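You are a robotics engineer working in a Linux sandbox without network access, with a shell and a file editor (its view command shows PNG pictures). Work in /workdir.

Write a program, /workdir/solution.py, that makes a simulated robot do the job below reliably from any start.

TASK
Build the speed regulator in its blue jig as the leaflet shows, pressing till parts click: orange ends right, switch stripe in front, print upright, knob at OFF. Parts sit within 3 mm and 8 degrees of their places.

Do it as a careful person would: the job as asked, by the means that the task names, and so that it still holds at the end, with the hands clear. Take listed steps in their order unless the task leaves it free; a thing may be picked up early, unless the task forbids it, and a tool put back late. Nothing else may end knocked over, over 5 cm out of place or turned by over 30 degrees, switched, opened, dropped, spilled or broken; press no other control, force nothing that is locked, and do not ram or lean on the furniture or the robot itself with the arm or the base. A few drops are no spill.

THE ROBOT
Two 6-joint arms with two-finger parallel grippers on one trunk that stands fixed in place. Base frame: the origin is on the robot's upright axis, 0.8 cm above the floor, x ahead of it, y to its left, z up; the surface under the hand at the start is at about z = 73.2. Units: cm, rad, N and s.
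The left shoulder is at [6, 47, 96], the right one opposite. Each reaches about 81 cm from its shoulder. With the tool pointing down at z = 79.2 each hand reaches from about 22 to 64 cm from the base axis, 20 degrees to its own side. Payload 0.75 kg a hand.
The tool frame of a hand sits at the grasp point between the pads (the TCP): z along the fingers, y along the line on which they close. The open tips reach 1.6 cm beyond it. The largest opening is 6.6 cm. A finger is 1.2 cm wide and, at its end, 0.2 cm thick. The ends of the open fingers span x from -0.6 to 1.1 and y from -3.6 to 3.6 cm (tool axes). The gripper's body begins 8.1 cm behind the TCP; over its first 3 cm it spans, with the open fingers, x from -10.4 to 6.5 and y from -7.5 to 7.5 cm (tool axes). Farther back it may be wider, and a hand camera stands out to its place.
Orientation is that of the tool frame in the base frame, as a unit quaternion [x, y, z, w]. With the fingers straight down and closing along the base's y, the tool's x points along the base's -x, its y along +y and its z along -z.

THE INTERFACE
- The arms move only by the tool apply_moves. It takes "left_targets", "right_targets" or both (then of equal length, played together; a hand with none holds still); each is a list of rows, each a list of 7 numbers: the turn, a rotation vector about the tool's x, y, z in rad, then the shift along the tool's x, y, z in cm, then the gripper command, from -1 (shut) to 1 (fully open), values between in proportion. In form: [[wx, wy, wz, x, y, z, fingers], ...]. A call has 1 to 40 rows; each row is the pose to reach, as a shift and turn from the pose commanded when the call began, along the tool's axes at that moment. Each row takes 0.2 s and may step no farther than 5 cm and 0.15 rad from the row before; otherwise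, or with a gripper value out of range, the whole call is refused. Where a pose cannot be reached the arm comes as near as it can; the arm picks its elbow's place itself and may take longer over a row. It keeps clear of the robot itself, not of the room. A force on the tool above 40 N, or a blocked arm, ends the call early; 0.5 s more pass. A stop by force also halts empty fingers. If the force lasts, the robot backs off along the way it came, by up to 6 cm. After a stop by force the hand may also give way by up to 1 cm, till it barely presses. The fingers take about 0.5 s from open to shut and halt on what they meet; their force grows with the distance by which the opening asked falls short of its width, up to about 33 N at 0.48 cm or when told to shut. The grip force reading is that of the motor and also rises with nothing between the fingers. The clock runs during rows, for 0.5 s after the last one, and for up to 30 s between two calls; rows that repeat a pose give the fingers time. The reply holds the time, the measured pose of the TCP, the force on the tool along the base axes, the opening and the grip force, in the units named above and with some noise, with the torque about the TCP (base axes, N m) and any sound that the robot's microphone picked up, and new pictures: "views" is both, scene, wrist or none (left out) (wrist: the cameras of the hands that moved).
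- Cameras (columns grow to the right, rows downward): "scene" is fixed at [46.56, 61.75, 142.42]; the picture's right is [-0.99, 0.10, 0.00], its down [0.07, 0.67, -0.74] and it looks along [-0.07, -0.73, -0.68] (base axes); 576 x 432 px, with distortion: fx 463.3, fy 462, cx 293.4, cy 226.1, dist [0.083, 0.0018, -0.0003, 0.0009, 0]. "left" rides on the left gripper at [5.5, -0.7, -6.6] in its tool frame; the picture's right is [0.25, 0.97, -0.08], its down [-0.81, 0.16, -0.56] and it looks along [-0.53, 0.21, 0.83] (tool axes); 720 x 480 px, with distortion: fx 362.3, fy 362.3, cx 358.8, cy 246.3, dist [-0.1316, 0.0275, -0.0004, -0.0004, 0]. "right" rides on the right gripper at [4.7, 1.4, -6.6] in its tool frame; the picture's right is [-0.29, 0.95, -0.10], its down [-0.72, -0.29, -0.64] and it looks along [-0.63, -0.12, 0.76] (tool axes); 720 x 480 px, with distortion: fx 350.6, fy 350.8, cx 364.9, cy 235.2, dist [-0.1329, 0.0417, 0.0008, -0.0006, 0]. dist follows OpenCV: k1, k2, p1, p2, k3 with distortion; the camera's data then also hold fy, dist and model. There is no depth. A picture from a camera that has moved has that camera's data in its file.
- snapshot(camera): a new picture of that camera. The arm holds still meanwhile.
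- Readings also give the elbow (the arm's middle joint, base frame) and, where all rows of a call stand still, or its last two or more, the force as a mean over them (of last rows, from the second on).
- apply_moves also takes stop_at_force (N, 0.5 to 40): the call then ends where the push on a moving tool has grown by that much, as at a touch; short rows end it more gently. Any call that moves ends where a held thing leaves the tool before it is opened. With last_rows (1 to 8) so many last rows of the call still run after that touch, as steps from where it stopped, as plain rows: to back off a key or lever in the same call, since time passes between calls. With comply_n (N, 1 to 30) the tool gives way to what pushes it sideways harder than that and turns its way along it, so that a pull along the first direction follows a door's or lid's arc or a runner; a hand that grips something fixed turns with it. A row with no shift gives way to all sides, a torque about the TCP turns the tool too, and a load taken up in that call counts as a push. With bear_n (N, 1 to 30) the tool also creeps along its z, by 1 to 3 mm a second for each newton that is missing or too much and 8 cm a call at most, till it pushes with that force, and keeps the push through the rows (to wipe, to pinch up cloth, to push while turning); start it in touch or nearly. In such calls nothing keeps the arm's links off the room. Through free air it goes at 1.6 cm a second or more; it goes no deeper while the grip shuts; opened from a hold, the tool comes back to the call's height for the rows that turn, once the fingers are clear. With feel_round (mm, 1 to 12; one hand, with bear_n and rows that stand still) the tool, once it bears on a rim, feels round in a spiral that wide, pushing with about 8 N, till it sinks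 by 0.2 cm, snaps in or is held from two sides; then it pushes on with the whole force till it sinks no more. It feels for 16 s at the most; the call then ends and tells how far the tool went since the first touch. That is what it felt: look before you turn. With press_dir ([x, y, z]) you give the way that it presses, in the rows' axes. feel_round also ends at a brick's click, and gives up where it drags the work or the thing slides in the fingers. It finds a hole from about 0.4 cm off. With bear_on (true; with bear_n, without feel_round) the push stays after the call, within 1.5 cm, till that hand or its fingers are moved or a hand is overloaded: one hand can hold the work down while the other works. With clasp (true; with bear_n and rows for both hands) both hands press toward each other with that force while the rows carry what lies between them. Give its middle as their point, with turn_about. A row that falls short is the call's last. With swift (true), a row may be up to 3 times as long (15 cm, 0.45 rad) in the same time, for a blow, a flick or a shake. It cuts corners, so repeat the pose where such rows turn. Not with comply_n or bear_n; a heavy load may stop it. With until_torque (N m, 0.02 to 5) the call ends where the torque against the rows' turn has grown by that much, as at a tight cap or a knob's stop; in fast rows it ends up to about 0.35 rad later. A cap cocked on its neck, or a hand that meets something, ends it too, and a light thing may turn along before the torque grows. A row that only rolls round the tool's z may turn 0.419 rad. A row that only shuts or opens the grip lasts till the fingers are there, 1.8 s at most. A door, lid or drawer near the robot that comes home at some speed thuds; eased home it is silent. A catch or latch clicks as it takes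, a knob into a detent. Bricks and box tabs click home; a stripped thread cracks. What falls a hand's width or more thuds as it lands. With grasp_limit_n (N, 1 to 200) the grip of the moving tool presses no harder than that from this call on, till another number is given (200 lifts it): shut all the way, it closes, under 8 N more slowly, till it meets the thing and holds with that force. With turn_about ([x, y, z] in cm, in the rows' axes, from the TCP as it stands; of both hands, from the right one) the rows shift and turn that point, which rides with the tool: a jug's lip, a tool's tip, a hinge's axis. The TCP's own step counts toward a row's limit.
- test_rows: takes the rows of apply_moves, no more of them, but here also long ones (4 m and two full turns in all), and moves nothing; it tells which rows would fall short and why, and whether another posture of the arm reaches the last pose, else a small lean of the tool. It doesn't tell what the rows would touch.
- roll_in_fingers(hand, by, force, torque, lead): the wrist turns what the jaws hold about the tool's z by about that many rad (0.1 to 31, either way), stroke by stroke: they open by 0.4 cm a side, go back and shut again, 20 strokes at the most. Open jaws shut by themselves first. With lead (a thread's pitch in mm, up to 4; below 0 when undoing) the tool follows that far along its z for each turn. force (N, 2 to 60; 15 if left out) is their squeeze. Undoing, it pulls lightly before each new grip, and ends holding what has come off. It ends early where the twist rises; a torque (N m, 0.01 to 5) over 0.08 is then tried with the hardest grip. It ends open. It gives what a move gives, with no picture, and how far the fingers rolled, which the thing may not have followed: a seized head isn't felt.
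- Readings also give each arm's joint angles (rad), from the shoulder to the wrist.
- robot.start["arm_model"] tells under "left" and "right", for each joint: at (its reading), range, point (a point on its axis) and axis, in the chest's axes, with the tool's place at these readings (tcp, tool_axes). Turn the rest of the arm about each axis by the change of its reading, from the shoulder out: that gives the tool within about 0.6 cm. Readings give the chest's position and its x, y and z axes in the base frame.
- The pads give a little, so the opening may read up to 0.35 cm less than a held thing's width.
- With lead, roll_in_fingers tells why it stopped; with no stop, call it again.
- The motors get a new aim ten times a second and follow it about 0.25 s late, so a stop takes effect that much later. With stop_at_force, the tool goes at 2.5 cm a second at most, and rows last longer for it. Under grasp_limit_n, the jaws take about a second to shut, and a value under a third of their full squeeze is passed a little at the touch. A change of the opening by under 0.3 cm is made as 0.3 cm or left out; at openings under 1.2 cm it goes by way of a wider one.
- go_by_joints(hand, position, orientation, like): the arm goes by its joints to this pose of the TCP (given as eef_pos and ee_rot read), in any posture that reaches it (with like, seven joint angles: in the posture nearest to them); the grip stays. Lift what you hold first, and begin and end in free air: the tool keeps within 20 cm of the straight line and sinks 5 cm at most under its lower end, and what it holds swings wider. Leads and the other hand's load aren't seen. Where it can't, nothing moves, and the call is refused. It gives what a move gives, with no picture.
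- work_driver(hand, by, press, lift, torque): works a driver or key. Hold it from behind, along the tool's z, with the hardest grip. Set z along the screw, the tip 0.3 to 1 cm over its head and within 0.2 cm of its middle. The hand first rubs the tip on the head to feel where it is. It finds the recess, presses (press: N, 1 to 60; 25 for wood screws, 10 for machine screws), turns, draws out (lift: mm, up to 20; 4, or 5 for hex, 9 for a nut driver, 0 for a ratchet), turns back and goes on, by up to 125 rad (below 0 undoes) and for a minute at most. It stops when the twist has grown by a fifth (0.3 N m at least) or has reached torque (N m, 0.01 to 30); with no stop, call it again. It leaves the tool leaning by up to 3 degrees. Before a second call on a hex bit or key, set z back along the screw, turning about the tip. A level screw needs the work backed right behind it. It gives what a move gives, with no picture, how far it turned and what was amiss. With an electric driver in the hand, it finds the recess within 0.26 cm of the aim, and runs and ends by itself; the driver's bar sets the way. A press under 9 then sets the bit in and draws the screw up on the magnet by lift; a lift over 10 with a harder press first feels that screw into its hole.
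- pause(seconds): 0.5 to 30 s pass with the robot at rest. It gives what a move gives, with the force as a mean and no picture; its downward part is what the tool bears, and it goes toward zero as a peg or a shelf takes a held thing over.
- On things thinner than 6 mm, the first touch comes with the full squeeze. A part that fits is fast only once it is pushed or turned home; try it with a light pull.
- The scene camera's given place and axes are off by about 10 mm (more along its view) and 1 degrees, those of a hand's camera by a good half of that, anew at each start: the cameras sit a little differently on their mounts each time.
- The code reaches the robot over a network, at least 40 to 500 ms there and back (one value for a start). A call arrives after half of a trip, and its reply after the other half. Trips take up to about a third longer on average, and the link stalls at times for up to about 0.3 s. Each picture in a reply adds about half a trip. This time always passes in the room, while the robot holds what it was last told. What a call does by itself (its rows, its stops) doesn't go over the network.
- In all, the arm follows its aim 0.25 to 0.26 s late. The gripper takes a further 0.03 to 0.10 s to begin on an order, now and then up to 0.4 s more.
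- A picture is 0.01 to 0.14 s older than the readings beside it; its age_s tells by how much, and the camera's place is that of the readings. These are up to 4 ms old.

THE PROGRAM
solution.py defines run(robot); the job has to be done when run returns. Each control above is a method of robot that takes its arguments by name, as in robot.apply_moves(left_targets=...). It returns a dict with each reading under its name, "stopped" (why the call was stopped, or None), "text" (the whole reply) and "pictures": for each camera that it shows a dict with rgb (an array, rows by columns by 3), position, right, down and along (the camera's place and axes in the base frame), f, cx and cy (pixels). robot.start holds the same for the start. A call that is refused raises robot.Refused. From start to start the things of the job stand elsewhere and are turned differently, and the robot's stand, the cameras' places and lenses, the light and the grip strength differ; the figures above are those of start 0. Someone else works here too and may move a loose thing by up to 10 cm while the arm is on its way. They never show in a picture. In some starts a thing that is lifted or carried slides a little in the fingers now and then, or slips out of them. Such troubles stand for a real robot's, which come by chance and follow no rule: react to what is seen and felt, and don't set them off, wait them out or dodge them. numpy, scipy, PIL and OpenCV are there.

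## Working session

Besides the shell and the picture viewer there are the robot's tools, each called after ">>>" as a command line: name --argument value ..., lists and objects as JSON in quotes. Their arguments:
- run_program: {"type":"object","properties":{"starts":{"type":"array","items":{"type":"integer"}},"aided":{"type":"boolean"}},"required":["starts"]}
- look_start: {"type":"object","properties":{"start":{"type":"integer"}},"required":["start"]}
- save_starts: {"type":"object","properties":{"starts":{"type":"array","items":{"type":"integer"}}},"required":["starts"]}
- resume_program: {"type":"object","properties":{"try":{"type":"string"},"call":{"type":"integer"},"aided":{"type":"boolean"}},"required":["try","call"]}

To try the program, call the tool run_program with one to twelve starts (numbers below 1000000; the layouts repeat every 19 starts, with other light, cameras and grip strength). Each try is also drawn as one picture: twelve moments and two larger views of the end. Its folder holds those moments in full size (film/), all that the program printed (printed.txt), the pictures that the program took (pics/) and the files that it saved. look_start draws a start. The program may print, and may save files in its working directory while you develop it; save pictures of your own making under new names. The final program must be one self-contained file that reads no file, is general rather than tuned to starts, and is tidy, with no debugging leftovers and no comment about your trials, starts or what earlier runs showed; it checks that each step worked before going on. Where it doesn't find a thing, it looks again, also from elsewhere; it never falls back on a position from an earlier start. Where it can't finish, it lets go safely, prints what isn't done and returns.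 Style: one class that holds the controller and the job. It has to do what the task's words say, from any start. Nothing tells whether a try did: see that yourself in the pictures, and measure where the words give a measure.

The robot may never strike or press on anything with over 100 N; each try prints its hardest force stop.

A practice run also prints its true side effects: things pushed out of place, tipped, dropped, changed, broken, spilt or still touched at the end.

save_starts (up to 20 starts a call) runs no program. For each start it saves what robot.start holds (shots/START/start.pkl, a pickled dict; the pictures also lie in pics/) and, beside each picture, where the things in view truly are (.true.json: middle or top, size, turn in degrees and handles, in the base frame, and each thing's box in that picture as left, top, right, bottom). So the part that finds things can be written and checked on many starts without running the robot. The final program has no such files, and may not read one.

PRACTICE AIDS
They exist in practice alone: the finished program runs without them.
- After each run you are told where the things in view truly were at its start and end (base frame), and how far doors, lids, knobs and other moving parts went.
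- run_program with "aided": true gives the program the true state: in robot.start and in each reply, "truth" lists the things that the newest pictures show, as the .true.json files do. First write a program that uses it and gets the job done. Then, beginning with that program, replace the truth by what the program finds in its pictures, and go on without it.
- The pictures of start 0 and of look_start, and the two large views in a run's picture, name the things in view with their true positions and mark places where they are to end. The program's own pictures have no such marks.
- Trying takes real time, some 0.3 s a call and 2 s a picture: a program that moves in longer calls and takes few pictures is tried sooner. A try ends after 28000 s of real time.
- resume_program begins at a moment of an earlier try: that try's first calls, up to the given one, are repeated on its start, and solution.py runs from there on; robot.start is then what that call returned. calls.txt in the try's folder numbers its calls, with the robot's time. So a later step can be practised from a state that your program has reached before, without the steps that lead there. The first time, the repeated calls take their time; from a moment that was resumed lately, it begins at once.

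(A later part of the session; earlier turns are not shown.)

```bash
cd /workdir && cat src/o_move.py src/n_map.py
```

```text
    # ------------------------------------------------------------ moving

    def send(self, arm, aims, opening=None):
        """Plays joint aims as rows; False if the robot ended the move early."""
        arm.opening = arm.opening if opening is None else min(opening, OPEN)
        for first in range(0, len(aims), 40):
            batch = aims[first:first + 40]
            origin = inv(forward(arm.geo, arm.aim)[0])
            rows = [[*map(float, to_six(origin @ forward(arm.geo, q)[0])), float(2 * arm.opening / OPEN - 1)]
                    for q in batch]
            reply = self.robot.apply_moves(**{arm.name + "_targets": rows})
            arm.q, arm.aim = read_joints(arm.geo, reply, arm.name), batch[-1]
            arm.width, arm.force = reply[arm.name + "_grip_width"], np.array(reply[arm.name + "_force"])
            self.clicked |= any(word in str(reply.get("heard")) for word in ("snap", "click"))
            if reply["stopped"] or "out of reach" in reply["text"]:
                arm.aim = arm.q.copy()
                return False
        return True

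    def follow(self, arm, path, opening=None, trust=1.0):
        """Goes along joint angles, aiming ahead of each joint by as much as it trails.

        Where the arm ends tells anew what it has been told; trust is how much that counts."""
        aims, turned = [arm.aim], arm.q
        for q in path:
            moved = np.abs(q - turned) > 0.001
            arm.way, turned = np.where(moved, np.sign(q - turned), arm.way), np.where(moved, q, turned)
            aims += joint_steps(arm.geo, aims[-1], q + trailing(arm.geo, q, arm.way))
        done = self.send(arm, aims[1:] + aims[-1:], opening)
        if done:
            arm.aim = arm.aim + trust * (arm.q + trailing(arm.geo, arm.q, arm.way) - arm.aim)
        return done

    def line(self, arm, start, goal, step=3.0):
        """Joint angles that take the tool straight from the joint angles start to the pose goal."""
        end = self.joints_for(arm, goal)
        a, b = forward(arm.geo, start)[0][:3, 3], forward(arm.geo, end)[0][:3, 3]
        count = int(max(norm(b - a) / step, np.abs(end - start).max() / 0.11)) + 1
        path = []
        for t in np.arange(1, count) / count:
            q = start + t * (end - start)
            T = forward(arm.geo, q)[0]
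            T[:3, 3] = a + t * (b - a)
            straight = backward(arm.geo, T)
            path.append(straight if joint_room(arm.geo, straight) > 0 and np.abs(straight - q).max() < 1 else q)
        return path + [end]

    def obstacles(self, but=None):
        things = [(t.form, self.where(t)) for t in self.things.values() if t is not but and t.frame]
        return things + self.racks + self.leaflets()

    def leaflets(self):
        if self.leaflet is None:
            return []
        x, y, heading = self.leaflet
        return [(LEAFLET, slide(x, y, self.level()) @ spin(z=heading))]

    def clearance(self, arm, poses, opening, but=None, load=None):
        """For each tool pose, the room that is left round the hand and the load's points."""
        points, room = hand_points(opening, arm.mount[:3, 3])
        if load is not None:
            points, room = np.vstack([points, load]), np.append(room, np.zeros(len(load)))
        return (distances(carry_all(poses, points), self.obstacles(but), self.level()) - room).min(-1)

    def load_points(self, arm):
        """Points over the box of what the hand holds, in the tool frame."""
        if not arm.held:
            return np.zeros((0, 3))
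        low, high = arm.held.form.corners.min(0), arm.held.form.corners.max(0)
        ticks = [np.linspace(a, b, int(b - a) + 2) for a, b in zip(low, high)]
        return carry(arm.held.in_hand, list(itertools.product(*ticks)))

    def travel(self, arm, goal, opening=None):
        """Goes up, over whatever is in the way and down to goal, with the other hand out of the way."""
        for other in self.arms:
            if other is not arm:
                self.park(other)
        arm.parked = False
        return self.cross(arm, goal, opening)

    def cross(self, arm, goal, opening):
        here, load = self.tool(arm), self.load_points(arm)
        lowest = [carry(T, [TIP, *load])[:, 2].min() - self.level() for T in (here, goal)]
        routes = []
        for inward, height in itertools.product((0, 6, 12), (3.5, 5, 6.5, 8, 11, 15)):
            up, over = (slide(z=max(height - low, 0)) @ T for low, T in zip(lowest, (here, goal)))
            stops = [slide(x=-inward) @ T for T in (up, over) if inward and T[0, 3] > 45] + [over]
            rise = self.line(arm, arm.q, up, 1.5)
            across = rise[-1:]
            for T in stops:
                across += self.line(arm, across[-1], T, 2.5)
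            dense = np.linspace(across[:-1], across[1:], 3, endpoint=False).reshape(-1, 6)
            poses = np.array([self.tool_chain(arm, q, 0)[0] for q in dense])
            room = self.clearance(arm, poses, arm.width if arm.held else OPEN, arm.held, load).min()
            routes.append((room, rise + across + self.line(arm, across[-1], goal, 1.5)))
            if room > 1.4:
                break
        return self.follow(arm, max(routes, key=lambda route: route[0])[1], opening)

    def station(self, arm, x, y, height, lean=0.0, heading=0.0):
        """A tool pose over the arm's own side of the bench."""
        side = np.sign(arm.geo.shoulder[1])
        return slide(x, side * y, self.level() + height) @ spin(z=side * heading) @ spin(y=np.pi - lean)

    def park(self, arm):
        if not arm.parked:
            arm.parked = self.cross(arm, self.station(arm, 30, 42, 24), OPEN)

    def descend(self, arm, goal, point, tolerance, opening=None):
        """Comes down to goal, every joint from one side, till the tool's point is within tolerance sideways.

        False if something is in the way."""
        end, top = self.joints_for(arm, goal), self.joints_for(arm, slide(z=1.2) @ goal)
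        top = end - np.sign(end - top) * np.maximum(np.abs(end - top), RUN_UP)
        deeper = 0.0
        for attempt in range(8):
            trust = max(1 / (attempt + 1.6), 0.3)
            if not self.follow(arm, [top, top, *np.linspace(top, end, 5)], opening, trust):
                return False
            miss = carry(self.tool(arm), point) - carry(goal, point)
            if attempt and miss[2] > 0.25 and miss[2] + deeper > 1:
                return False
            if norm(miss * (1, 1, 0.25)) < tolerance * (1 + attempt / 6) and miss[2] < 0.4:
                break
            deeper += trust * miss[2]
        return True

    def rise(self, arm, height):
        return self.follow(arm, self.line(arm, arm.q, slide(z=height) @ self.tool(arm), 0.6))

    def nudge(self, arm, shift, step=0.25):
        """Carries the aim on by a short shift (base axes); against a stop the arm presses only lightly."""
        change = self.joints_for(arm, slide(*shift) @ self.tool(arm)) - arm.q
        count = int(norm(np.array(shift)) / step) + 1
        return self.send(arm, [arm.aim + change * min(k / count, 1) for k in range(1, count + 2)])

    def lower(self, arm, depth):
        """Sinks by depth in short stages, ending at the first one that the tool doesn't follow."""
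        stages = int(depth / 0.5) + 1
        for _ in range(stages):
            before = carry(self.tool(arm), TIP)[2]
            if not self.nudge(arm, -UP * depth / stages) or before - carry(self.tool(arm), TIP)[2] < 0.45 * depth / stages:
                break

    def grip(self, arm, opening):
        return self.send(arm, [arm.aim] * 4, opening)

    def lead_for(self, arm, point, force):
        """How far beyond the joints their aims must lie for the tool's point to press with a force (base axes)."""
        T, _, motions = self.tool_chain(arm, arm.q, 0)
        joints = motions[:, 6:12].T
        return (np.cross(joints[:, :3], carry(T, point)) + joints[:, 3:]) @ force / 100 / STIFFNESS

    def press(self, arm, point, most):
        """Presses straight down, ever harder, till something has clicked or the force reads most."""
        lead, force = self.lead_for(arm, point, -UP), 0.0
        while not self.clicked and norm(arm.force) < most and force < 1.6 * most:
            more = np.clip((most - norm(arm.force)) / 2, 3, 7)
            force += more
            if not self.send(arm, [arm.aim + lead * more * share for share in (0.5, 1, 1)]):
                break

    def relax(self, arm):
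        """Takes the push off, leaving the arm where it is."""
        arm.way = arm.way * (PRESS_REACH == 0)
        self.send(arm, list(np.linspace(arm.aim, arm.q + trailing(arm.geo, arm.q, arm.way), 4)))

    # ------------------------------------------------------------ the map: one fit over all sightings

    def unknowns(self, sigma):
        """Adds unknowns, zero for now with these standard deviations, and tells where they stand."""
        sigma = np.maximum(sigma, 1e-5)
        at = len(self.x) + np.arange(len(sigma))
        self.x, self.sigma = np.append(self.x, 0 * sigma), np.append(self.sigma, sigma)
        self.covariance = np.pad(self.covariance, (0, len(sigma)))
        self.covariance[at, at] = sigma ** 2
        return at

    def frame(self, parent, nominal, sigma):
        """An uncertain pose in its parent frame, or without a parent in the base frame."""
        return Record(parent=parent, nominal=nominal, at=self.unknowns(sigma))

    def chain(self, frame):
        """A frame's pose, the unknowns that it rests on, and the motion that each of them gives it."""
        T, at, motions = self.chain(frame.parent) if frame.parent else (np.eye(4), frame.at[:0], np.zeros((6, 0)))
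        x = self.x[frame.at]
        T = T @ frame.nominal @ slide(*x[3:])
        return T @ spin(*x[:3]), np.concatenate([at, frame.at]), np.hstack([motions, adjoint(T)])

    def tool_chain(self, arm, q, torques):
        B, at, motions = self.chain(arm.base)
        B = B @ slide(*-arm.geo.shoulder)
        T, points, axes = forward(arm.geo, q + self.x[arm.offsets] + self.x[arm.sag] * torques)
        joints = adjoint(B) @ np.vstack([axes.T, np.cross(points, axes).T])
        return (B @ T @ to_pose(self.x[arm.flange]), np.concatenate([at, arm.offsets, arm.sag, arm.flange]),
                np.hstack([motions, joints, joints * torques, adjoint(B @ T)]))

    def camera_chain(self, shot):
        T, at, motions = self.tool_chain(shot.arm, shot.q, shot.torques)
        return (T @ to_pose(self.x[shot.at]) @ shot.arm.mount, np.concatenate([at, shot.at]),
                np.hstack([motions, adjoint(T)]))

    def seen_from(self, shot, frame, camera=None):
        """A frame's pose in a shot's camera, with its unknowns and their motions in that frame."""
        T, at, motions = self.chain(frame)
        C, camera_at, camera_motions = camera or self.camera_chain(shot)
        return inv(C) @ T, np.concatenate([at, camera_at]), adjoint(inv(T)) @ np.hstack([motions, -camera_motions])

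    def where(self, thing):
        return self.tool(thing.holder) @ thing.in_hand if thing.state == "held" else self.chain(thing.frame)[0]

    def tool(self, arm):
        """Where the fingers truly are."""
        return self.tool_chain(arm, arm.q, weight_torques(*forward(arm.geo, arm.q)))[0]

    def level(self):
        return self.chain(self.table)[0][2, 3]

    def joints_for(self, arm, T):
        """Joint readings at which the fingers are truly at T (one pose or a stack)."""
        B = self.chain(arm.base)[0] @ slide(*-arm.geo.shoulder)
        q = backward(arm.geo, inv(B) @ T @ inv(to_pose(self.x[arm.flange]))) - self.x[arm.offsets]
        return q - self.x[arm.sag] * weight_torques(*forward(arm.geo, q)) if q.ndim == 1 else q

    def note(self, shot, thing, fit):
        root, bias = evidence(fit, thing.radius)
        self.sightings.append(Record(shot=shot, frame=thing.frame, back=inv(fit.T), root=root, bias=bias, misfit=0.0))

    def solve(self, rounds=2, doubt=1.0):
        """Gauss-Newton steps on all unknowns; with doubt 1 a sighting far off counts for next to nothing."""
        for _ in range(rounds):
            H, slope, cameras = np.diag(self.sigma ** -2.0), self.x / self.sigma ** 2, {}
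            for s in self.sightings:
                if id(s.shot) not in cameras:
                    cameras[id(s.shot)] = self.camera_chain(s.shot)
                T, at, motions = self.seen_from(s.shot, s.frame, cameras[id(s.shot)])
                errors, J = s.root @ to_six(s.back @ T) + s.bias, s.root @ motions
                s.misfit = errors @ errors
                weight = (1 + s.misfit / 20) ** -doubt
                H[np.ix_(at, at)] += weight * J.T @ J
                slope[at] += weight * J.T @ errors
            scale = np.outer(self.sigma, self.sigma)
            self.covariance = np.linalg.inv(H * scale) * scale
            self.x = self.x - self.covariance @ slope
```

```bash
cd /workdir && cat src/p_see.py
```

```text
    # ------------------------------------------------------------ seeing

    def picture(self, arm):
        view = as_view(self.robot.snapshot(camera=arm.name)["pictures"][arm.name])
        q = backward(arm.geo, view.given @ inv(arm.told_mount))
        view.shot = Record(arm=arm, q=q, torques=weight_torques(*forward(arm.geo, q)),
                           at=self.unknowns([0.0015] * 3 + [0.025] * 3))
        view.fingers, view.paper = fingers(arm.width), paper_map(view)
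        return self.refresh(view)

    def refresh(self, view):
        """Brings a view's camera up to date with the map."""
        view.camera = self.camera_chain(view.shot)[0]
        view.up = view.camera[2, :3]
        view.blinds = [(view.fingers, inv(view.shot.arm.mount))]
        view.blinds += [(form, inv(view.camera) @ W) for form, W in self.leaflets()]
        return view

    def bodies(self, view, but):
        """The known things that may show in a view, as (shape, pose in its camera)."""
        shown = []
        for thing in self.things.values():
            if thing is not but and thing.state != "lost":
                T = inv(view.camera) @ self.where(thing)
                if T[2, 3] > 1 and (np.abs(T[:2, 3]) - 2 * thing.radius < 0.6 * T[2, 3] * view.size / view.f).all():
                    shown.append((thing.form, T))
        return shown

    def track(self, view, thing):
        """Measures a thing where the map expects it: True if it is there, False if not, None if hidden."""
        T, at, motions = self.seen_from(self.refresh(view).shot, thing.frame)
        if T[2, 3] < 3:
            return None
        known = self.bodies(view, thing)
        others = [*view.blinds, *known]
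        line = outline(view, thing.form, T, others, most=150)
        if len(line.points) * line.spacing < (50 if thing.small else 150):
            return None
        spread = 4 * motions @ self.covariance[np.ix_(at, at)] @ motions.T + np.linalg.inv(certainty(0.01, 0.06))
        sway = edge_errors(view, line, T, 0)[1]
        reach = min(1.5 * np.sqrt(np.einsum("ni,ij,nj->n", sway, spread, sway).max()), 70)
        starts = [T] + ([S for _, S in shifts(view, thing.form, T, reach, others)] if reach > 6 else [])
        reaches = (14, 8, 5, 3, 2) if reach > 20 and not thing.small else (5, 3, 2, 2)
        fit = max((refine(view, thing.form, S, np.linalg.inv(spread), others, reaches, T) for S in starts),
                  key=lambda fit: fit.score * np.sqrt(fit.length))
        fit.agreement, fit.shown = agreement(view, thing.form, fit.T, known)
        thing.fit = fit
        if ((fit.score > 0.35 and fit.score * fit.agreement > 0.15 and fit.shown > 0.25)
                or (fit.score > (0.7 if thing.state == "loose" and fit.agreement < 0.5 else 0.5) and fit.length > 200)):
            self.note(view.shot, thing, fit)
            if reach > 8:
                self.solve(2, 0.5)
            return True
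        return False if fit.shown > 0.5 and fit.agreement < 0.3 else None

    def track_load(self, view):
        """Measures how the held part sits in the fingers; False if that is no longer known exactly.

        The picture tells little about a small part, so it is taken to sit as it was gripped till it moves."""
        arm, part = view.shot.arm, view.shot.arm.held
        if part.small and part.gripped:
            part.in_hand = part.gripped.in_hand
        T, to_pad = inv(arm.mount) @ part.in_hand, inv(part.in_hand) @ PAD
        if part.small and part.gripped and unmoved(view, part.gripped.view, part.form, T):
            return True
        rolling = np.diag([0, 0, 0.01 * (part.turns > 4), 0, 0, 0])
        steady, sliding = (np.linalg.inv(adjoint(to_pad) @ np.diag(np.square(sigma)) @ adjoint(to_pad).T + rolling)
                           for sigma in ((0.01, 0.015, 0.01, 0.05, 0.02, 0.04), (0.03, 0.2, 0.03, 0.25, 0.04, 0.3)))
        others = [*view.blinds, *self.bodies(view, part)]
        if part.small and not part.gripped:
            fit, priors = refine(view, part.form, T, steady, others, (4, 3, 2, 2)), [steady]
        else:
            turned = [T @ to_pad @ spin(y=angle) @ inv(to_pad) for angle in np.arange(-0.36, 0.4, 0.12)]
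            starts = sorted((s for S in turned for s in shifts(view, part.form, S, 30, others, 1)), key=lambda s: -s[0])
            fits = [refine(view, part.form, S, sliding, others, (5, 3, 2, 2), T) for _, S in [(0, T), *starts[:2]]]
            fit, priors = max(fits, key=lambda fit: fit.score * np.sqrt(fit.length)), [steady, sliding]
        part.fit = fit
        if fit.score < 0.25:
            return False
        root, bias = evidence(fit, part.radius)
        errors = root @ to_six(inv(T) @ fit.T) - bias
        for prior in priors:
            change = np.linalg.solve(root.T @ root + prior, root.T @ errors)
            if errors @ (errors - root @ change) < 20:
                break
        part.in_hand = part.in_hand @ to_pose(change)
        return not (part.small and part.gripped)

    def lay(self, thing, W):
        """Enters a thing in the map as lying near the pose W."""
        if thing is self.jig:
            thing.frame = self.frame(self.table, slide(*W[:2, 3]) @ spin(z=yaw_of(W)), (0, 0, 1, 10, 10, 0))
            thing.state = "fitted"
        else:
            thing.frame, thing.state = self.frame(None, W, (0.15,) * 3 + (3,) * 3), "loose"

    def ground(self, part):
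        """Ties a part that lies flat on the table or on a rack to that level."""
        W, frame = levelled(self.where(part), 0.2 / part.radius), part.frame
        upward, foot = np.abs(W[2, :3]) > 1 - 1e-6, lowest(part, W) - self.level()
        on_jig = self.jig.frame and norm(W[:2, 3] - self.where(self.jig)[:2, 3]) < self.jig.radius
        for height in (0, RACK_HEIGHT) if part.racked and not on_jig else (0,):
            if not frame.parent and upward.any() and abs(foot - height) < 0.4:
                frame.parent, frame.nominal = self.table, slide(z=height - foot - self.level()) @ W
                self.x[frame.at] = 0
                self.sigma[frame.at] = *np.where(upward, 0.2, 0.002), *np.where(upward, 0.06 if height else 0.01, 3)
                self.solve()

    def settle(self):
        """Enters the fitted parts anew at their seats, where each has a little play."""
        for part in self.things.values():
            if part.state == "fitted" and part is not self.jig:
                base = self.things[part.base]
                part.frame = self.frame(base.frame, self.nearest_seat(part), (0.002, 0.002, 0.012, 0.04, 0.04, 0.02))

    def find(self, thing, views, faces=None, least=0.0):
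        """Looks for a thing all over these views and enters it in the map, if it has the least merit."""
        fits = [fit for view in views for fit in
                search(self.refresh(view), thing, self.level(), self.bodies(view, thing), faces or thing.faces)]
        best = thing.fit = max(fits, key=lambda fit: fit.merit, default=None)
        if not best or best.merit < max(least, LEAST_MERIT[thing.name]):
            return False
        self.lay(thing, best.W)
        self.note(best.view.shot, thing, best)
        self.solve(3, 0.5)
        thing.sure = False
        self.read_markings(best.view, thing, best.T)
        for view in sorted(views, key=lambda v: norm(v.camera[:3, 3] - best.view.camera[:3, 3]))[1:]:
            self.track(view, thing)
        self.solve()
        self.ground(thing)
        return True

    def read_markings(self, view, thing, T):
        """Turns a thing, seen at T, in the map the way that its markings show; False if they don't tell."""
        known, turn, plain = self.bodies(view, thing), np.eye(4), True
        if thing.rolls:
            tops = [(view.camera @ T @ roll)[:3, 2] for roll in thing.rolls]
            thing.prints += [(top, print_on_top(view, thing, T @ roll, [*view.blinds, *known]))
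                             for top, roll in zip(tops, thing.rolls)]
            scores = np.array([sum(seen for face, seen in thing.prints if face @ top > 0.8) for top in tops])
            best = np.argmax(scores - 0.15 * np.arange(len(tops)))
            turn, plain = thing.rolls[best], scores[best] > 0.5
        if not thing.either_way and thing.name != "board" and (view.camera @ T @ turn)[2, 2] > 0.7:
            turns = [spin(z=2 * np.pi * k / thing.turns) for k in range(thing.turns)]
            about, margin = best_turn(view, thing.form, T @ turn, turns, known)
            turn, plain = (turn @ about, plain) if margin > 0.2 else (turn, False)
        if not np.allclose(turn, np.eye(4)):
            fit = refine(view, thing.form, T @ turn, certainty(0.05, 0.3), [*view.blinds, *known], (5, 3, 2, 2))
            self.lay(thing, self.where(thing) @ turn)
            self.note(view.shot, thing, fit)
            self.solve()
        return plain

    def sweep(self, arms, interest):
        """Brings one of the arms to where most of the interest (one weight for each place of FIELD) is in sight."""
        choices = []
        for arm in arms:
            lens = as_view(self.robot.start["pictures"][arm.name])
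            blinds = [(fingers(OPEN - 0.6), inv(arm.mount) @ slide(z=0.4))]
            stations = itertools.product((30, 38, 46, 54), (6, 16, 26, 36), [23], (-0.15, 0.1), (-0.5, 0, 0.5))
            poses = np.array([self.station(arm, *station) for station in stations])
            free = (joint_room(arm.geo, self.joints_for(arm, poses)) > 0.05) & (self.clearance(arm, poses, OPEN) > 2)
            here = self.tool(arm)
            for T in poses[free]:
                points = carry(inv(T @ arm.mount), FIELD + self.level() * UP)
                rays = rays_to(points)
                sight = in_picture(lens, rays, 25) & (norm(rays) < 1.5) & (cast(rays, blinds)[0] < 0)
                sight = sight * np.clip((56 - norm(points)) / 20, 0, 0.85)
                choices.append((interest @ sight * (1 - norm(T[:3, 3] - here[:3, 3]) / 200), arm, T, sight))
        _, arm, T, sight = max(choices, key=lambda choice: choice[0])
        interest *= 1 - sight
        self.travel(arm, T, OPEN)
        return arm

    def survey(self):
        """Looks over the bench with both hands: for the fingers, the leaflet, the jig and the parts."""
        views = []
        for arm in self.arms:
            outward = FIELD[:, 1] * np.sign(arm.geo.shoulder[1])
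            interest = np.interp(outward, (-20, -5, 35, 48), (0, 1, 1, 0.2))
            own = [self.picture(self.sweep([arm], interest)) for _ in range(5)]
            arm.mount = inv(max((find_fingers(v, arm.width, arm.told_mount) for v in own), key=lambda f: f.score).T)
            views += own
        self.leaflet = find_leaflet([self.refresh(v) for v in views], self.level(), (70, 0, -np.pi / 2), (16, 40, 0.7))[0]
        for name in LEAST_MERIT:
            thing = self.things[name]
            thing.sure = self.find(thing, views, thing.faces[:1])
            if thing.small and not thing.sure:
                self.find(thing, views)
        self.leaflet = find_leaflet([self.refresh(v) for v in views], self.level(), self.leaflet, (6, 10, 0.2))[0]
        for part in self.things.values():
            if part.racked and part.frame and self.where(part)[2, 3] > self.level() + RACK_HEIGHT / 2:
                W = self.where(part)
                self.racks.append((rack(part.size[0]), slide(*W[:2, 3], self.level()) @ spin(z=yaw_of(W))))

    def hunt(self, thing):
        """Looks for a lost thing, first round the place where it was last, then all over the bench."""
        interest, views = 0.02 + np.exp(-np.square(norm(FIELD[:, :2] - thing.last_seen) / 11)), []
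        for attempt in range(18):
            if attempt in (0, 2, 4, 8):
                arm = self.vantage(np.append(thing.last_seen, self.level() + 2), UP, 18, views)
            else:
                arm = self.sweep(self.arms, interest)
            views.append(self.look(arm, thing)[0])
            if self.find(thing, views[-1:]):
                return
        raise RuntimeError(f"the {thing.name} is nowhere to be seen")

    def vantage(self, point, facing, distance, views):
        """Brings a hand's camera to about that distance from a point, on the facing side, apart from earlier views."""
        choices = []
        for arm in self.arms:
            eye = arm.mount[:3, 3]
            poses = np.array([slide(*point) @ spin(z=heading) @ spin(y=np.pi + lean)
                              @ slide(*-eye - unit(TIP - eye) * (distance + more))
                              for heading in np.arange(0, 6.2, 0.35) for lean in np.arange(-0.6, 0.5, 0.2)
                              for more in (0, 3)])
            sights = unit((poses @ arm.mount)[:, :3, 3] - point)
            cost = 0.02 * self.strain(arm, poses) - np.minimum(sights @ facing, 0.8) + 0.15 * arm.parked
            cost += sum(np.exp(10 * (sights @ unit(view.camera[:3, 3] - point) - 1)) for view in views)
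            cost += 2 * np.maximum(1.5 - self.clearance(arm, poses, OPEN), 0) + np.resize([0, 0.05], len(poses))
            choices.append((cost.min(), arm, poses[cost.argmin()]))
        cost, arm, T = min(choices, key=lambda choice: choice[0])
        if cost == np.inf:
            return self.sweep(self.arms, np.exp(-norm(FIELD[:, :2] - point[:2]) / 3))
        self.travel(arm, T, OPEN)
        return arm

    def examine(self, part):
        """Looks at a part from close by and from several sides, till it is plain how it lies."""
        views = []
        while not part.sure:
            W, frame = self.where(part), part.frame
            view, found = self.look(self.vantage(carry(W, part.size * UP / 2), W[:3, 2], 12 + part.radius, views), part)
            least = part.fit.score * part.fit.agreement + 0.05 if found else 0
            if not self.find(part, [view], least=least) and not found:
                return self.lose(part)
            plain = self.read_markings(view, part, self.seen_from(view.shot, part.frame)[0])
            for earlier in views if part.frame is not frame else ():
                self.track(earlier, part)
            self.solve()
            self.ground(part)
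            views.append(view)
            part.sure = len(views) > 3 or (plain and (len(views) > 1 or bool(part.frame.parent)))

    def lose(self, thing):
        thing.last_seen = self.where(thing)[:2, 3]
        thing.frame, thing.state, thing.prints = None, "lost", []

    def look(self, arm, part):
        """Measures the work in the jig and a part in a new picture; tells what came of the part."""
        view = self.picture(arm)
        found = part.state == "held" and self.track_load(view)
        for thing in self.things.values():
            if thing.state == "fitted" and (not thing.small or thing.name == part.base):
                self.track(view, thing)
        if part.state == "loose":
            found = self.track(view, part)
        self.solve()
        return view, found
```

```bash
cd /workdir && cat src/a_geom.py src/b_solid.py src/c_parts.py src/e_arm.py
```

```text
import itertools
from types import SimpleNamespace as Record

import cv2
import numpy as np
from scipy.spatial.transform import Rotation

# ---------------------------------------------------------------- poses (4 x 4, cm)

UP = np.array([0.0, 0.0, 1.0])


def pose(turn=(0, 0, 0), shift=(0, 0, 0)):
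    T = np.eye(4)
    T[:3, :3] = cv2.Rodrigues(np.array(turn, float))[0]
    T[:3, 3] = shift
    return T


def slide(x=0.0, y=0.0, z=0.0):
    return pose(shift=(x, y, z))


def spin(x=0.0, y=0.0, z=0.0):
    return pose(turn=(x, y, z))


def inv(T):
    U = np.eye(4)
    U[:3, :3] = T[:3, :3].T
    U[:3, 3] = -U[:3, :3] @ T[:3, 3]
    return U


def to_pose(six):
    return pose(six[:3], six[3:6])


def to_six(T):
    return np.concatenate([cv2.Rodrigues(T[:3, :3])[0][:, 0], T[:3, 3]])


def carry(T, points):
    return np.asarray(points, float) @ T[:3, :3].T + T[:3, 3]


def norm(v):
    return np.sqrt(np.sum(np.square(v), axis=-1))


def unit(v):
    return v / np.maximum(norm(v), 1e-12)[..., None]


def yaw_of(T):
    return np.arctan2(T[1, 0] - T[0, 1], T[0, 0] + T[1, 1])


def tilt_of(T):
    return np.arccos(np.clip(T[2, 2], -1, 1))


def adjoint(T):
    """Maps a small motion in the frame T to the same motion in T's parent frame."""
    A = np.zeros((6, 6))
    A[:3, :3] = A[3:, 3:] = T[:3, :3]
    x, y, z = T[:3, 3]
    A[3:, :3] = np.array([[0, -z, y], [z, 0, -x], [-y, x, 0]]) @ T[:3, :3]
    return A


def certainty(turn, shift):
    """Information matrix of a pose known to these standard deviations (rad, cm)."""
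    return np.diag(np.concatenate([np.ones(3) * turn, np.ones(3) * shift]) ** -2.0)


# ---------------------------------------------------------------- solids

def loft(rings, colour, rounding=0.0, lines="all"):
    """Convex solid through rings of corners; lines tells which edges to look for: all, rim or none."""
    rings = np.array(rings, float)
    m, n = rings.shape[:2]
    corners = rings.reshape(-1, 3)
    faces = [list(range(n)), list(range((m - 1) * n, m * n))]
    edges = []
    for j, i in itertools.product(range(m), range(n)):
        a, b = j * n + i, j * n + (i + 1) % n
        edges.append((a, b, 2 + a - n if j else 0, 2 + a if j < m - 1 else 1))
        if j < m - 1:
            faces.append([a, b, b + n, a + n])
            edges.append((b, b + n, 2 + a, 2 + b))
    planes = []
    for face in faces:
        p = corners[face]
        normal = unit(np.cross(p, np.roll(p, -1, 0)).sum(0))
        normal *= np.sign(normal @ (p.mean(0) - corners.mean(0)))
        planes.append([*normal, normal @ p.mean(0)])
    return Record(corners=corners, edges=np.array(edges), planes=np.array(planes),
                  colour=colour, rounding=rounding, lines=lines)


def ring(x, y, half_x, half_y, z):
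    return [(x + i * half_x, y + j * half_y, z) for i, j in ((-1, -1), (1, -1), (1, 1), (-1, 1))]


def block(x, y, half_x, half_y, low, high, colour, bevel=(0, 0, 0), **style):
    """A box; bevel cuts (x, y) off its top on the side that the sign names, down to that depth."""
    cut_x, cut_y, depth = bevel
    rings = [ring(x, y, half_x, half_y, low), ring(x, y, half_x, half_y, high - depth)]
    if depth:
        rings.append(ring(x - cut_x / 2, y - cut_y / 2, half_x - abs(cut_x) / 2, half_y - abs(cut_y) / 2, high))
    return loft(rings, colour, **style)


def drum(x, y, profile, colour, sides=24, **style):
    a = np.arange(sides) * 2 * np.pi / sides
    return loft([np.stack([x + r * np.cos(a), y + r * np.sin(a), 0 * a + z], 1) for r, z in profile],
                colour, **style)


def shape(solids):
    """Joins solids into one rigid shape with common corner, face and edge tables."""
    corner_at = np.cumsum([0] + [len(s.corners) for s in solids])
    face_at = np.cumsum([0] + [len(s.planes) for s in solids])
    lined = [k for k, s in enumerate(solids) if s.lines != "none"]
    return Record(
        solids=solids, corner_at=corner_at, face_at=face_at,
        corners=np.vstack([s.corners for s in solids]),
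        planes=np.vstack([s.planes for s in solids]),
        colours=np.vstack([np.tile(s.colour, (len(s.planes), 1)) for s in solids]).astype(float),
        edges=np.vstack([solids[k].edges + np.repeat([corner_at[k], face_at[k]], 2) for k in lined]),
        creases=np.concatenate([np.full(len(solids[k].edges), solids[k].lines == "all") for k in lined]),
        rounding=np.concatenate([np.full(len(solids[k].edges), solids[k].rounding) for k in lined]))


# ---------------------------------------------------------------- the jig, the parts and the hand
# A part's frame: x toward the orange end, y toward the far side, z up from its foot.

TABLE, DARK, WHITE, GREY = (113, 157, 146), (66, 70, 74), (212, 213, 215), (128, 139, 146)
ORANGE, YELLOW, RED, BLUE = (215, 125, 68), (219, 196, 72), (188, 84, 88), (66, 110, 181)
JIG_BLUE, GREEN, BRASS, STEEL = (80, 127, 178), (68, 116, 82), (152, 137, 76), (172, 190, 182)
IVORY, BLACK = (248, 249, 238), (45, 45, 45)
SIDES = (-1, 1)
ALONG, ACROSS = 0.0, np.pi / 2
RACK_HEIGHT = 1.2                       # a flat part may lie on a rack
TIP = np.array([0.32, 0.0, 1.6])        # middle of the fingers' ends in the tool frame


def mark(x, y, half_x, half_y, z, colour, lines="none"):
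    return block(x, y, half_x, half_y, z, z + 0.02, colour, lines=lines)


def finger_section(side, opening, z):
    k = (TIP[2] - z) / 4
    front, back = 0.82 + 0.8 * k, -0.187 - 1.422 * k
    inner, outer = side * (opening / 2 + 0.01 + 0.389 * k), side * (opening / 2 + 0.17 + 1.747 * k)
    return [(front, inner, z), (front, outer, z), (back, outer, z), (back, inner, z)]


def fingers(opening):
    blades = [loft([finger_section(s, opening, z) for z in (-6, TIP[2])], BLACK, lines="rim") for s in SIDES]
    roots = [block(0, s * (opening / 2 + 3.6), 1.8, 1.9, -7, -3, BLACK, lines="none") for s in SIDES]
    return shape(blades + roots)


def jig_solids():
    solids = [block(0, 0, 8, 4.6, 0, 1, JIG_BLUE, rounding=0.2), mark(7, 0, 0.6, 1.2, 1, ORANGE, "all")]
    for i in SIDES:
        solids.append(block(5.555 * i, 0, 0.305, 2, 1, 1.7, WHITE, (-0.15 * i, 0, 0.23)))
        for j in SIDES:
            solids.append(block(4 * i, 3.155 * j, 0.8, 0.305, 1, 1.7, WHITE, (0, -0.15 * j, 0.23)))
            solids.append(drum(7.1 * i, 3.6 * j, [(0.45, 1), (0.45, 1.25)], STEEL, 6, lines="none"))
    return solids


def backplate_solids():
    solids = [block(0, 0, 5.2, 2.8, 0, 0.55, DARK, lines="rim"), mark(5.05, 0, 0.13, 1.6, 1.02, ORANGE, "all")]
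    for i in SIDES:
        solids.append(block(4.89 * i, 0, 0.31, 2.8, 0.55, 1.02, DARK))
        solids.append(block(0, 2.54 * i, 4.58, 0.26, 0.55, 1.02, DARK))
        solids.append(block(4.72 * i, 0, 0.143, 1.6, 1.02, 1.55, ORANGE if i > 0 else DARK, (0.135 * i, 0, 0.27)))
        solids += [block(3.41 * i, 2.375 * j, 0.7, 0.097, 1.02, 1.55, DARK, (0, 0.12 * j, 0.27)) for j in SIDES]
    return solids + [drum(x, 1.73, [(0.195, 0.55), (0.195, 1.14), (0.1, 1.26)], WHITE, 12, lines="rim")
                     for x in (-3, 1.2)]


def board_solids():
    solids = [block(0, 0, 4.45, 2.15, 0, 0.2, GREEN), block(3.8, 0, 0.5, 1.1, 0.2, 1.79, ORANGE, rounding=0.08)]
    solids += [drum(x, 1.725, [(0.26, 0.2), (0.26, 0.202)], DARK, 12) for x in (-3, 1.2)]
    for i in SIDES:
        solids.append(drum(3.8, 0.55 * i, [(0.3, 1.79), (0.3, 1.9)], STEEL, 6, lines="none"))
        for x, half, colour in ((-3.7, 0.39, YELLOW), (-2.3, 0.49, RED), (0, 1.04, WHITE), (2.2, 0.59, BLUE)):
            solids.append(block(x + i * (half + 0.085), 0, 0.085, 1.21, 0.2, 0.6, colour, (-0.075 * i, 0, 0.145)))
            solids.append(block(x, 1.125 * i, half, 0.085, 0.2, 0.6, colour, (0, -0.075 * i, 0.145)))
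    return solids


def capacitor_solids(half, height, colour, ink):
    return [block(0, 0, half, 1, 0, height, colour, rounding=0.07), mark(0, 0, 0.6 * half, 0.42, height, ink)]


def switch_solids():
    return [block(0, 0, 1, 1, 0, 1.62, GREY, rounding=0.13), mark(0, -0.775, 0.7, 0.19, 1.62, WHITE, "all"),
            drum(0, 0, [(0.5, 1.62), (0.5, 2.19)], BRASS, 16),
            drum(0, 0, [(0.295, 2.19), (0.295, 3.9), (0.21, 4)], STEEL, 16, lines="rim")]


def cover_solids():
    ink = (190, 190, 185)
    digits = [mark(x, y, 0.2, 0.28, 2.38, ink) for x, y in ((-1.5, 1.5), (0, 2.13), (1.5, 1.5), (2.13, 0))]
    words = [mark(-2.55, 0, 0.7, 0.22, 2.38, (212, 185, 180)), mark(-3.6, -1.95, 1.07, 0.17, 2.38, ink),
             mark(3.8, -1.95, 0.75, 0.28, 2.38, ink)]
    return [block(0, 0, 5.2, 2.8, 0, 2.38, IVORY), drum(0, 0, [(0.6, 2.38), (0.6, 2.385)], DARK, 20), *digits, *words]


def knob_solids():
    return [drum(0, 0, [(1.4, 0), (1.4, 1.6), (1.3, 1.7)], DARK, 48), mark(-0.785, 0, 0.595, 0.148, 1.7, WHITE, "all")]


def rack(length):
    """The rack for a flat part of this length, with room for either lying a little off the other."""
    posts = [block(i * (length / 2 + 1.1), 0, 1, 2, 0, RACK_HEIGHT - 0.05, GREY) for i in SIDES]
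    return shape([block(0, 0, length / 2, 1.3, 0, 0.4, GREY), *posts])


def grip(heading, width, height, floor, x=0.0, tilt=0.0, cost=0.0):
    """A way to hold a part: heading of the closing line, middle of the hold, lowest place for a finger.

    With a tilt of the closing line the hand reaches farther, and the part rights itself between the pads."""
    return Record(axis=spin(z=heading)[:3, 0], width=width, middle=np.array([x, 0.0, height]), floor=floor,
                  tilt=tilt, cost=cost)


def kind(name, solids, turns=2, sides=(), rolls=(), either_way=False, clicks=True, **fitting):
    """A kind of thing; turns tells in how many headings its outline is the same.

    It may topple onto sides, each with its span of headings. After rolls (quarter turns about its x)
    it looks much the same but for the print on its top.
    A part goes on the thing named base, with its foot at seat. Coming from above it meets the guides
    when it is entry above that. Fingertips, parted by straddle, press it home at the height push."""
    form = shape(solids)
    size = np.ptp(solids[0].corners, axis=0)
    small = size.max() < 4
    return Record(name=name, form=form, turns=turns, either_way=either_way, clicks=clicks, size=size, small=small,
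                  height=form.corners[:, 2].max(), radius=norm(form.corners[:, :2]).max(), racked=not clicks,
                  faces=[(np.eye(4), 2 * np.pi / (turns if small else 1)), *sides],
                  rolls=[slide(z=size[2] / 2) @ spin(x=k * np.pi / 2) @ slide(z=size[2 - k % 2] / 2 - size[2])
                         for k in rolls], **fitting)


def capacitor(name, half, height, x, colour, ink):
    return kind(name + " capacitor", capacitor_solids(half, height, colour, ink), either_way=True,
                sides=[(spin(y=np.pi / 2), np.pi), (spin(x=np.pi / 2), np.pi)], rolls=(0, 2, 1, 3),
                base="board", seat=slide(x, 0, 0.2), entry=0.4, push=height, straddle=0,
                grips=[grip(ACROSS, 2.0, 0.65 * height, 0.58), grip(ALONG, 2 * half, height - 0.3, height - 0.8)])


# The leaflet leans back from its foot line, which is its x axis.
LEAFLET = shape([loft([ring(0, 9.7, 21, 9.7, 0), ring(0, 13.6, 21, 0.3, 26.5)], WHITE, lines="rim")])
JIG = kind("jig", jig_solids(), base=None)
PARTS = [
    kind("backplate", backplate_solids(), clicks=False, base="jig", seat=slide(z=1), entry=0.7, push=0.55, straddle=0,
         grips=[*(grip(ACROSS, 5.6, 0.6, 0.2, x, cost=abs(x) / 2) for x in (0, -1.7, 1.7, -3.6, 3.6)),
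                *(grip(ALONG, 0.62, 0.85, 0.52, 4.89 * i, cost=3) for i in SIDES)]),
    kind("board", board_solids(), clicks=False, base="backplate", seat=slide(z=0.68), entry=0.87, push=0.2, straddle=0,
         grips=[grip(ACROSS, 2.2, 1.1, 0.6, 3.8), grip(ALONG, 1.0, 1.3, 0.8, 3.8, cost=0.5),
                *(grip(ACROSS, 2.42, 0.45, 0.22, x, cost=3 - x / 4) for x in (0, -2.3, -3.7))]),
    capacitor("yellow", 0.35, 1.5, -3.7, YELLOW, (185, 165, 62)),
    capacitor("red", 0.45, 1.7, -2.3, RED, (203, 128, 130)),
    capacitor("blue", 0.55, 1.9, 2.2, BLUE, (112, 142, 196)),
    kind("switch", switch_solids(), turns=4, sides=[(spin(y=np.pi / 2), 2 * np.pi), (spin(y=1.85), 2 * np.pi)],
         base="board", seat=slide(z=0.2), entry=0.4, push=1.64, straddle=1.3,
         grips=[grip(ACROSS, 2.0, 1.05, 0.6), grip(ALONG, 2.0, 1.05, 0.6)]),
    kind("cover", cover_solids(), base="backplate", seat=slide(z=1.02), entry=0.55, push=2.4, straddle=2,
         grips=[grip(ACROSS, 5.6, 1.4, 0.7 + abs(tilt), x, tilt, abs(x) / 2 + 15 * abs(tilt))
                for x in (0, -2, 2, -3.6, 3.6) for tilt in (0, -0.12, 0.12, -0.24, 0.24)]),
    kind("knob", knob_solids(), turns=36, sides=[(spin(y=np.pi / 2), np.pi)], rolls=(0, 2),
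         base="switch", seat=slide(z=2.8), entry=1.2, push=1.72, straddle=1.3,
         grips=[grip(k * np.pi / 12, 2.8, 0.95, 0.35) for k in range(12)]),
]


# ---------------------------------------------------------------- arm geometry

JOINTS = [0, 1, 3, 4, 5, 6]             # the readings list a seventh joint that is fixed
LINK_MASSES = np.array([0.0, 0.79, 0.32, 0.41, 0.12, 0.6])
STIFFNESS = np.array([160, 265, 380, 50, 100, 50.0])            # N m / rad
FRICTION = np.array([2.5, 6.8, 7.5, 3.5, 4.5, 4.0]) / 1000      # rad
LOAD_FRICTION = np.array([0, 1.8, 0, 0, 0, 0]) / 1000           # rad / N m
DROOP = np.array([0, 2.2, 1.0, 0, 8.0, 0]) / 1000               # rad / N m


def arm_geometry(start, hand):
    model = start["arm_model"][hand]
    points = np.array(model["point"]) + (0, 0, round(start["chest position"][2], 1))
    low, high = np.array(model["range"])[JOINTS].T
    return Record(shoulder=points[1], side=np.sign(model["axis"][0][2]), low=low, high=high,
                  upper=np.hypot(30, 6), crook=np.arctan2(6, 30), fore=30.0,
                  hand=norm(np.subtract(model["tcp"], model["point"][5])))


def forward(geo, q):
    """The tool's pose, and a point on and the direction of each joint's axis."""
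    s = geo.side
    links = (geo.shoulder, (0, 0, 0), (0, 0, geo.upper), (geo.fore, 0, 0), (0, 0, 0), (0, 0, 0))
    turns = (s * q[0], q[1] + geo.crook, q[2] - geo.crook - np.pi / 2, s * q[3], q[4], s * q[5])
    R, at = np.eye(3), np.zeros(3)
    points, axes = np.zeros((6, 3)), np.zeros((6, 3))
    for j, (k, sign) in enumerate(((2, s), (1, 1), (1, 1), (0, s), (1, 1), (0, s))):
        points[j] = at = at + R @ links[j]
        axes[j] = sign * R[:, k]
        u, v, c, d = (k + 1) % 3, (k + 2) % 3, np.cos(turns[j]), np.sin(turns[j])
        R[:, u], R[:, v] = c * R[:, u] + d * R[:, v], c * R[:, v] - d * R[:, u]
    T = np.eye(4)
    T[:3] = np.column_stack([-R[:, 2], R[:, 1], R[:, 0], at + geo.hand * R[:, 0]])
    return T, points, axes


def backward(geo, T):
    """Joint angles for one tool pose or a stack of them (elbow up, wrist bent down)."""
    s = geo.side
    x, y, z = (T[..., :3, k] for k in range(3))
    wrist = T[..., :3, 3] - geo.hand * z - geo.shoulder
    d = np.clip(norm(wrist), 5, geo.upper + geo.fore)
    heading = np.arctan2(wrist[..., 1], wrist[..., 0])
    slant = np.arctan2(norm(wrist[..., :2]), wrist[..., 2])
    upper = slant - np.arccos(np.clip((geo.upper ** 2 + d * d - geo.fore ** 2) / (2 * geo.upper * d), -1, 1))
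    fore = slant + np.arccos(np.clip((geo.fore ** 2 + d * d - geo.upper ** 2) / (2 * geo.fore * d), -1, 1))
    e1 = np.stack([np.sin(fore) * np.cos(heading), np.sin(fore) * np.sin(heading), np.cos(fore)], -1)
    e2 = np.stack([-np.sin(heading), np.cos(heading), 0 * heading], -1)
    e3 = np.cross(e1, e2)
    return np.stack([s * heading, upper - geo.crook, fore - upper + geo.crook,
                     s * np.arctan2((z * e2).sum(-1), -(z * e3).sum(-1)),
                     np.arccos(np.clip((z * e1).sum(-1), -1, 1)),
                     s * np.arctan2((y * e1).sum(-1), -(x * e1).sum(-1))], -1)


def weight_torques(T, points, axes):
    """Torque (N m) that the arm's own weight puts on each joint."""
    centres = np.array([points[0], 0.33 * points[1] + 0.67 * points[2], 0.65 * points[2] + 0.35 * points[3],
                        0.17 * points[2] + 0.83 * points[3], *carry(T, [(0, 0, -15.3), (-1, 0, -9)])])
    moments = np.cumsum((LINK_MASSES[:, None] * centres)[::-1], 0)[::-1]
    moments -= np.cumsum(LINK_MASSES[::-1])[::-1, None] * points
    return -0.0981 * (axes[:, 0] * moments[:, 1] - axes[:, 1] * moments[:, 0])


def read_joints(geo, reply, hand):
    """Joint angles, sharpened beyond their rounding by the readings of the tool and the elbow."""
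    q = np.array(reply[hand + "_joint angles"])[JOINTS]
    T, points, axes = forward(geo, q)
    turn = Rotation.from_quat(reply[hand + "_ee_rot"]) * Rotation.from_matrix(T[:3, :3].T)
    elbow = np.cross(axes, points[2] - points).T * (1, 1, 0, 0, 0, 0)
    A = np.vstack([np.eye(6) / 1e-3, np.cross(axes, T[:3, 3] - points).T / 0.005, elbow / 0.012, axes.T / 7e-4])
    b = np.concatenate([np.zeros(6), (reply[hand + "_eef_pos"] - T[:3, 3]) / 0.005,
                        (reply[hand + "_elbow"] - points[2]) / 0.012, turn.as_rotvec() / 7e-4])
    return q + np.linalg.lstsq(A, b, rcond=None)[0]


def trailing(geo, q, way):
    """By how much each joint's aim has to lead it, from its weight and its friction, when it goes that way."""
    torques = weight_torques(*forward(geo, q))
    return way * (FRICTION + LOAD_FRICTION * np.abs(torques)) - DROOP * torques


def joint_room(geo, q):
    """The least distance (rad) of the joints from their stops and from a straight elbow or wrist."""
    low = np.maximum(geo.low, (-9, -9, 0.35, -2, 0.2, -9))
    high = np.minimum(geo.high, (9, 9, 2.6, 2, 2.1, 9))
    return np.minimum(q - low, high - q).min(-1) - 0.02


def joint_steps(geo, start, end):
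    """Joint angles up to end, in steps that a row may take."""
    for count in itertools.count(1):
        steps = [start + (end - start) * k / count for k in range(count + 1)]
        poses = [forward(geo, q)[0] for q in steps]
        changes = np.array([to_six(inv(a) @ b) for a, b in zip(poses, poses[1:])])
        if norm(changes[:, :3]).max() < 0.14 and norm(changes[:, 3:]).max() < 4.5:
            return steps[1:]
```

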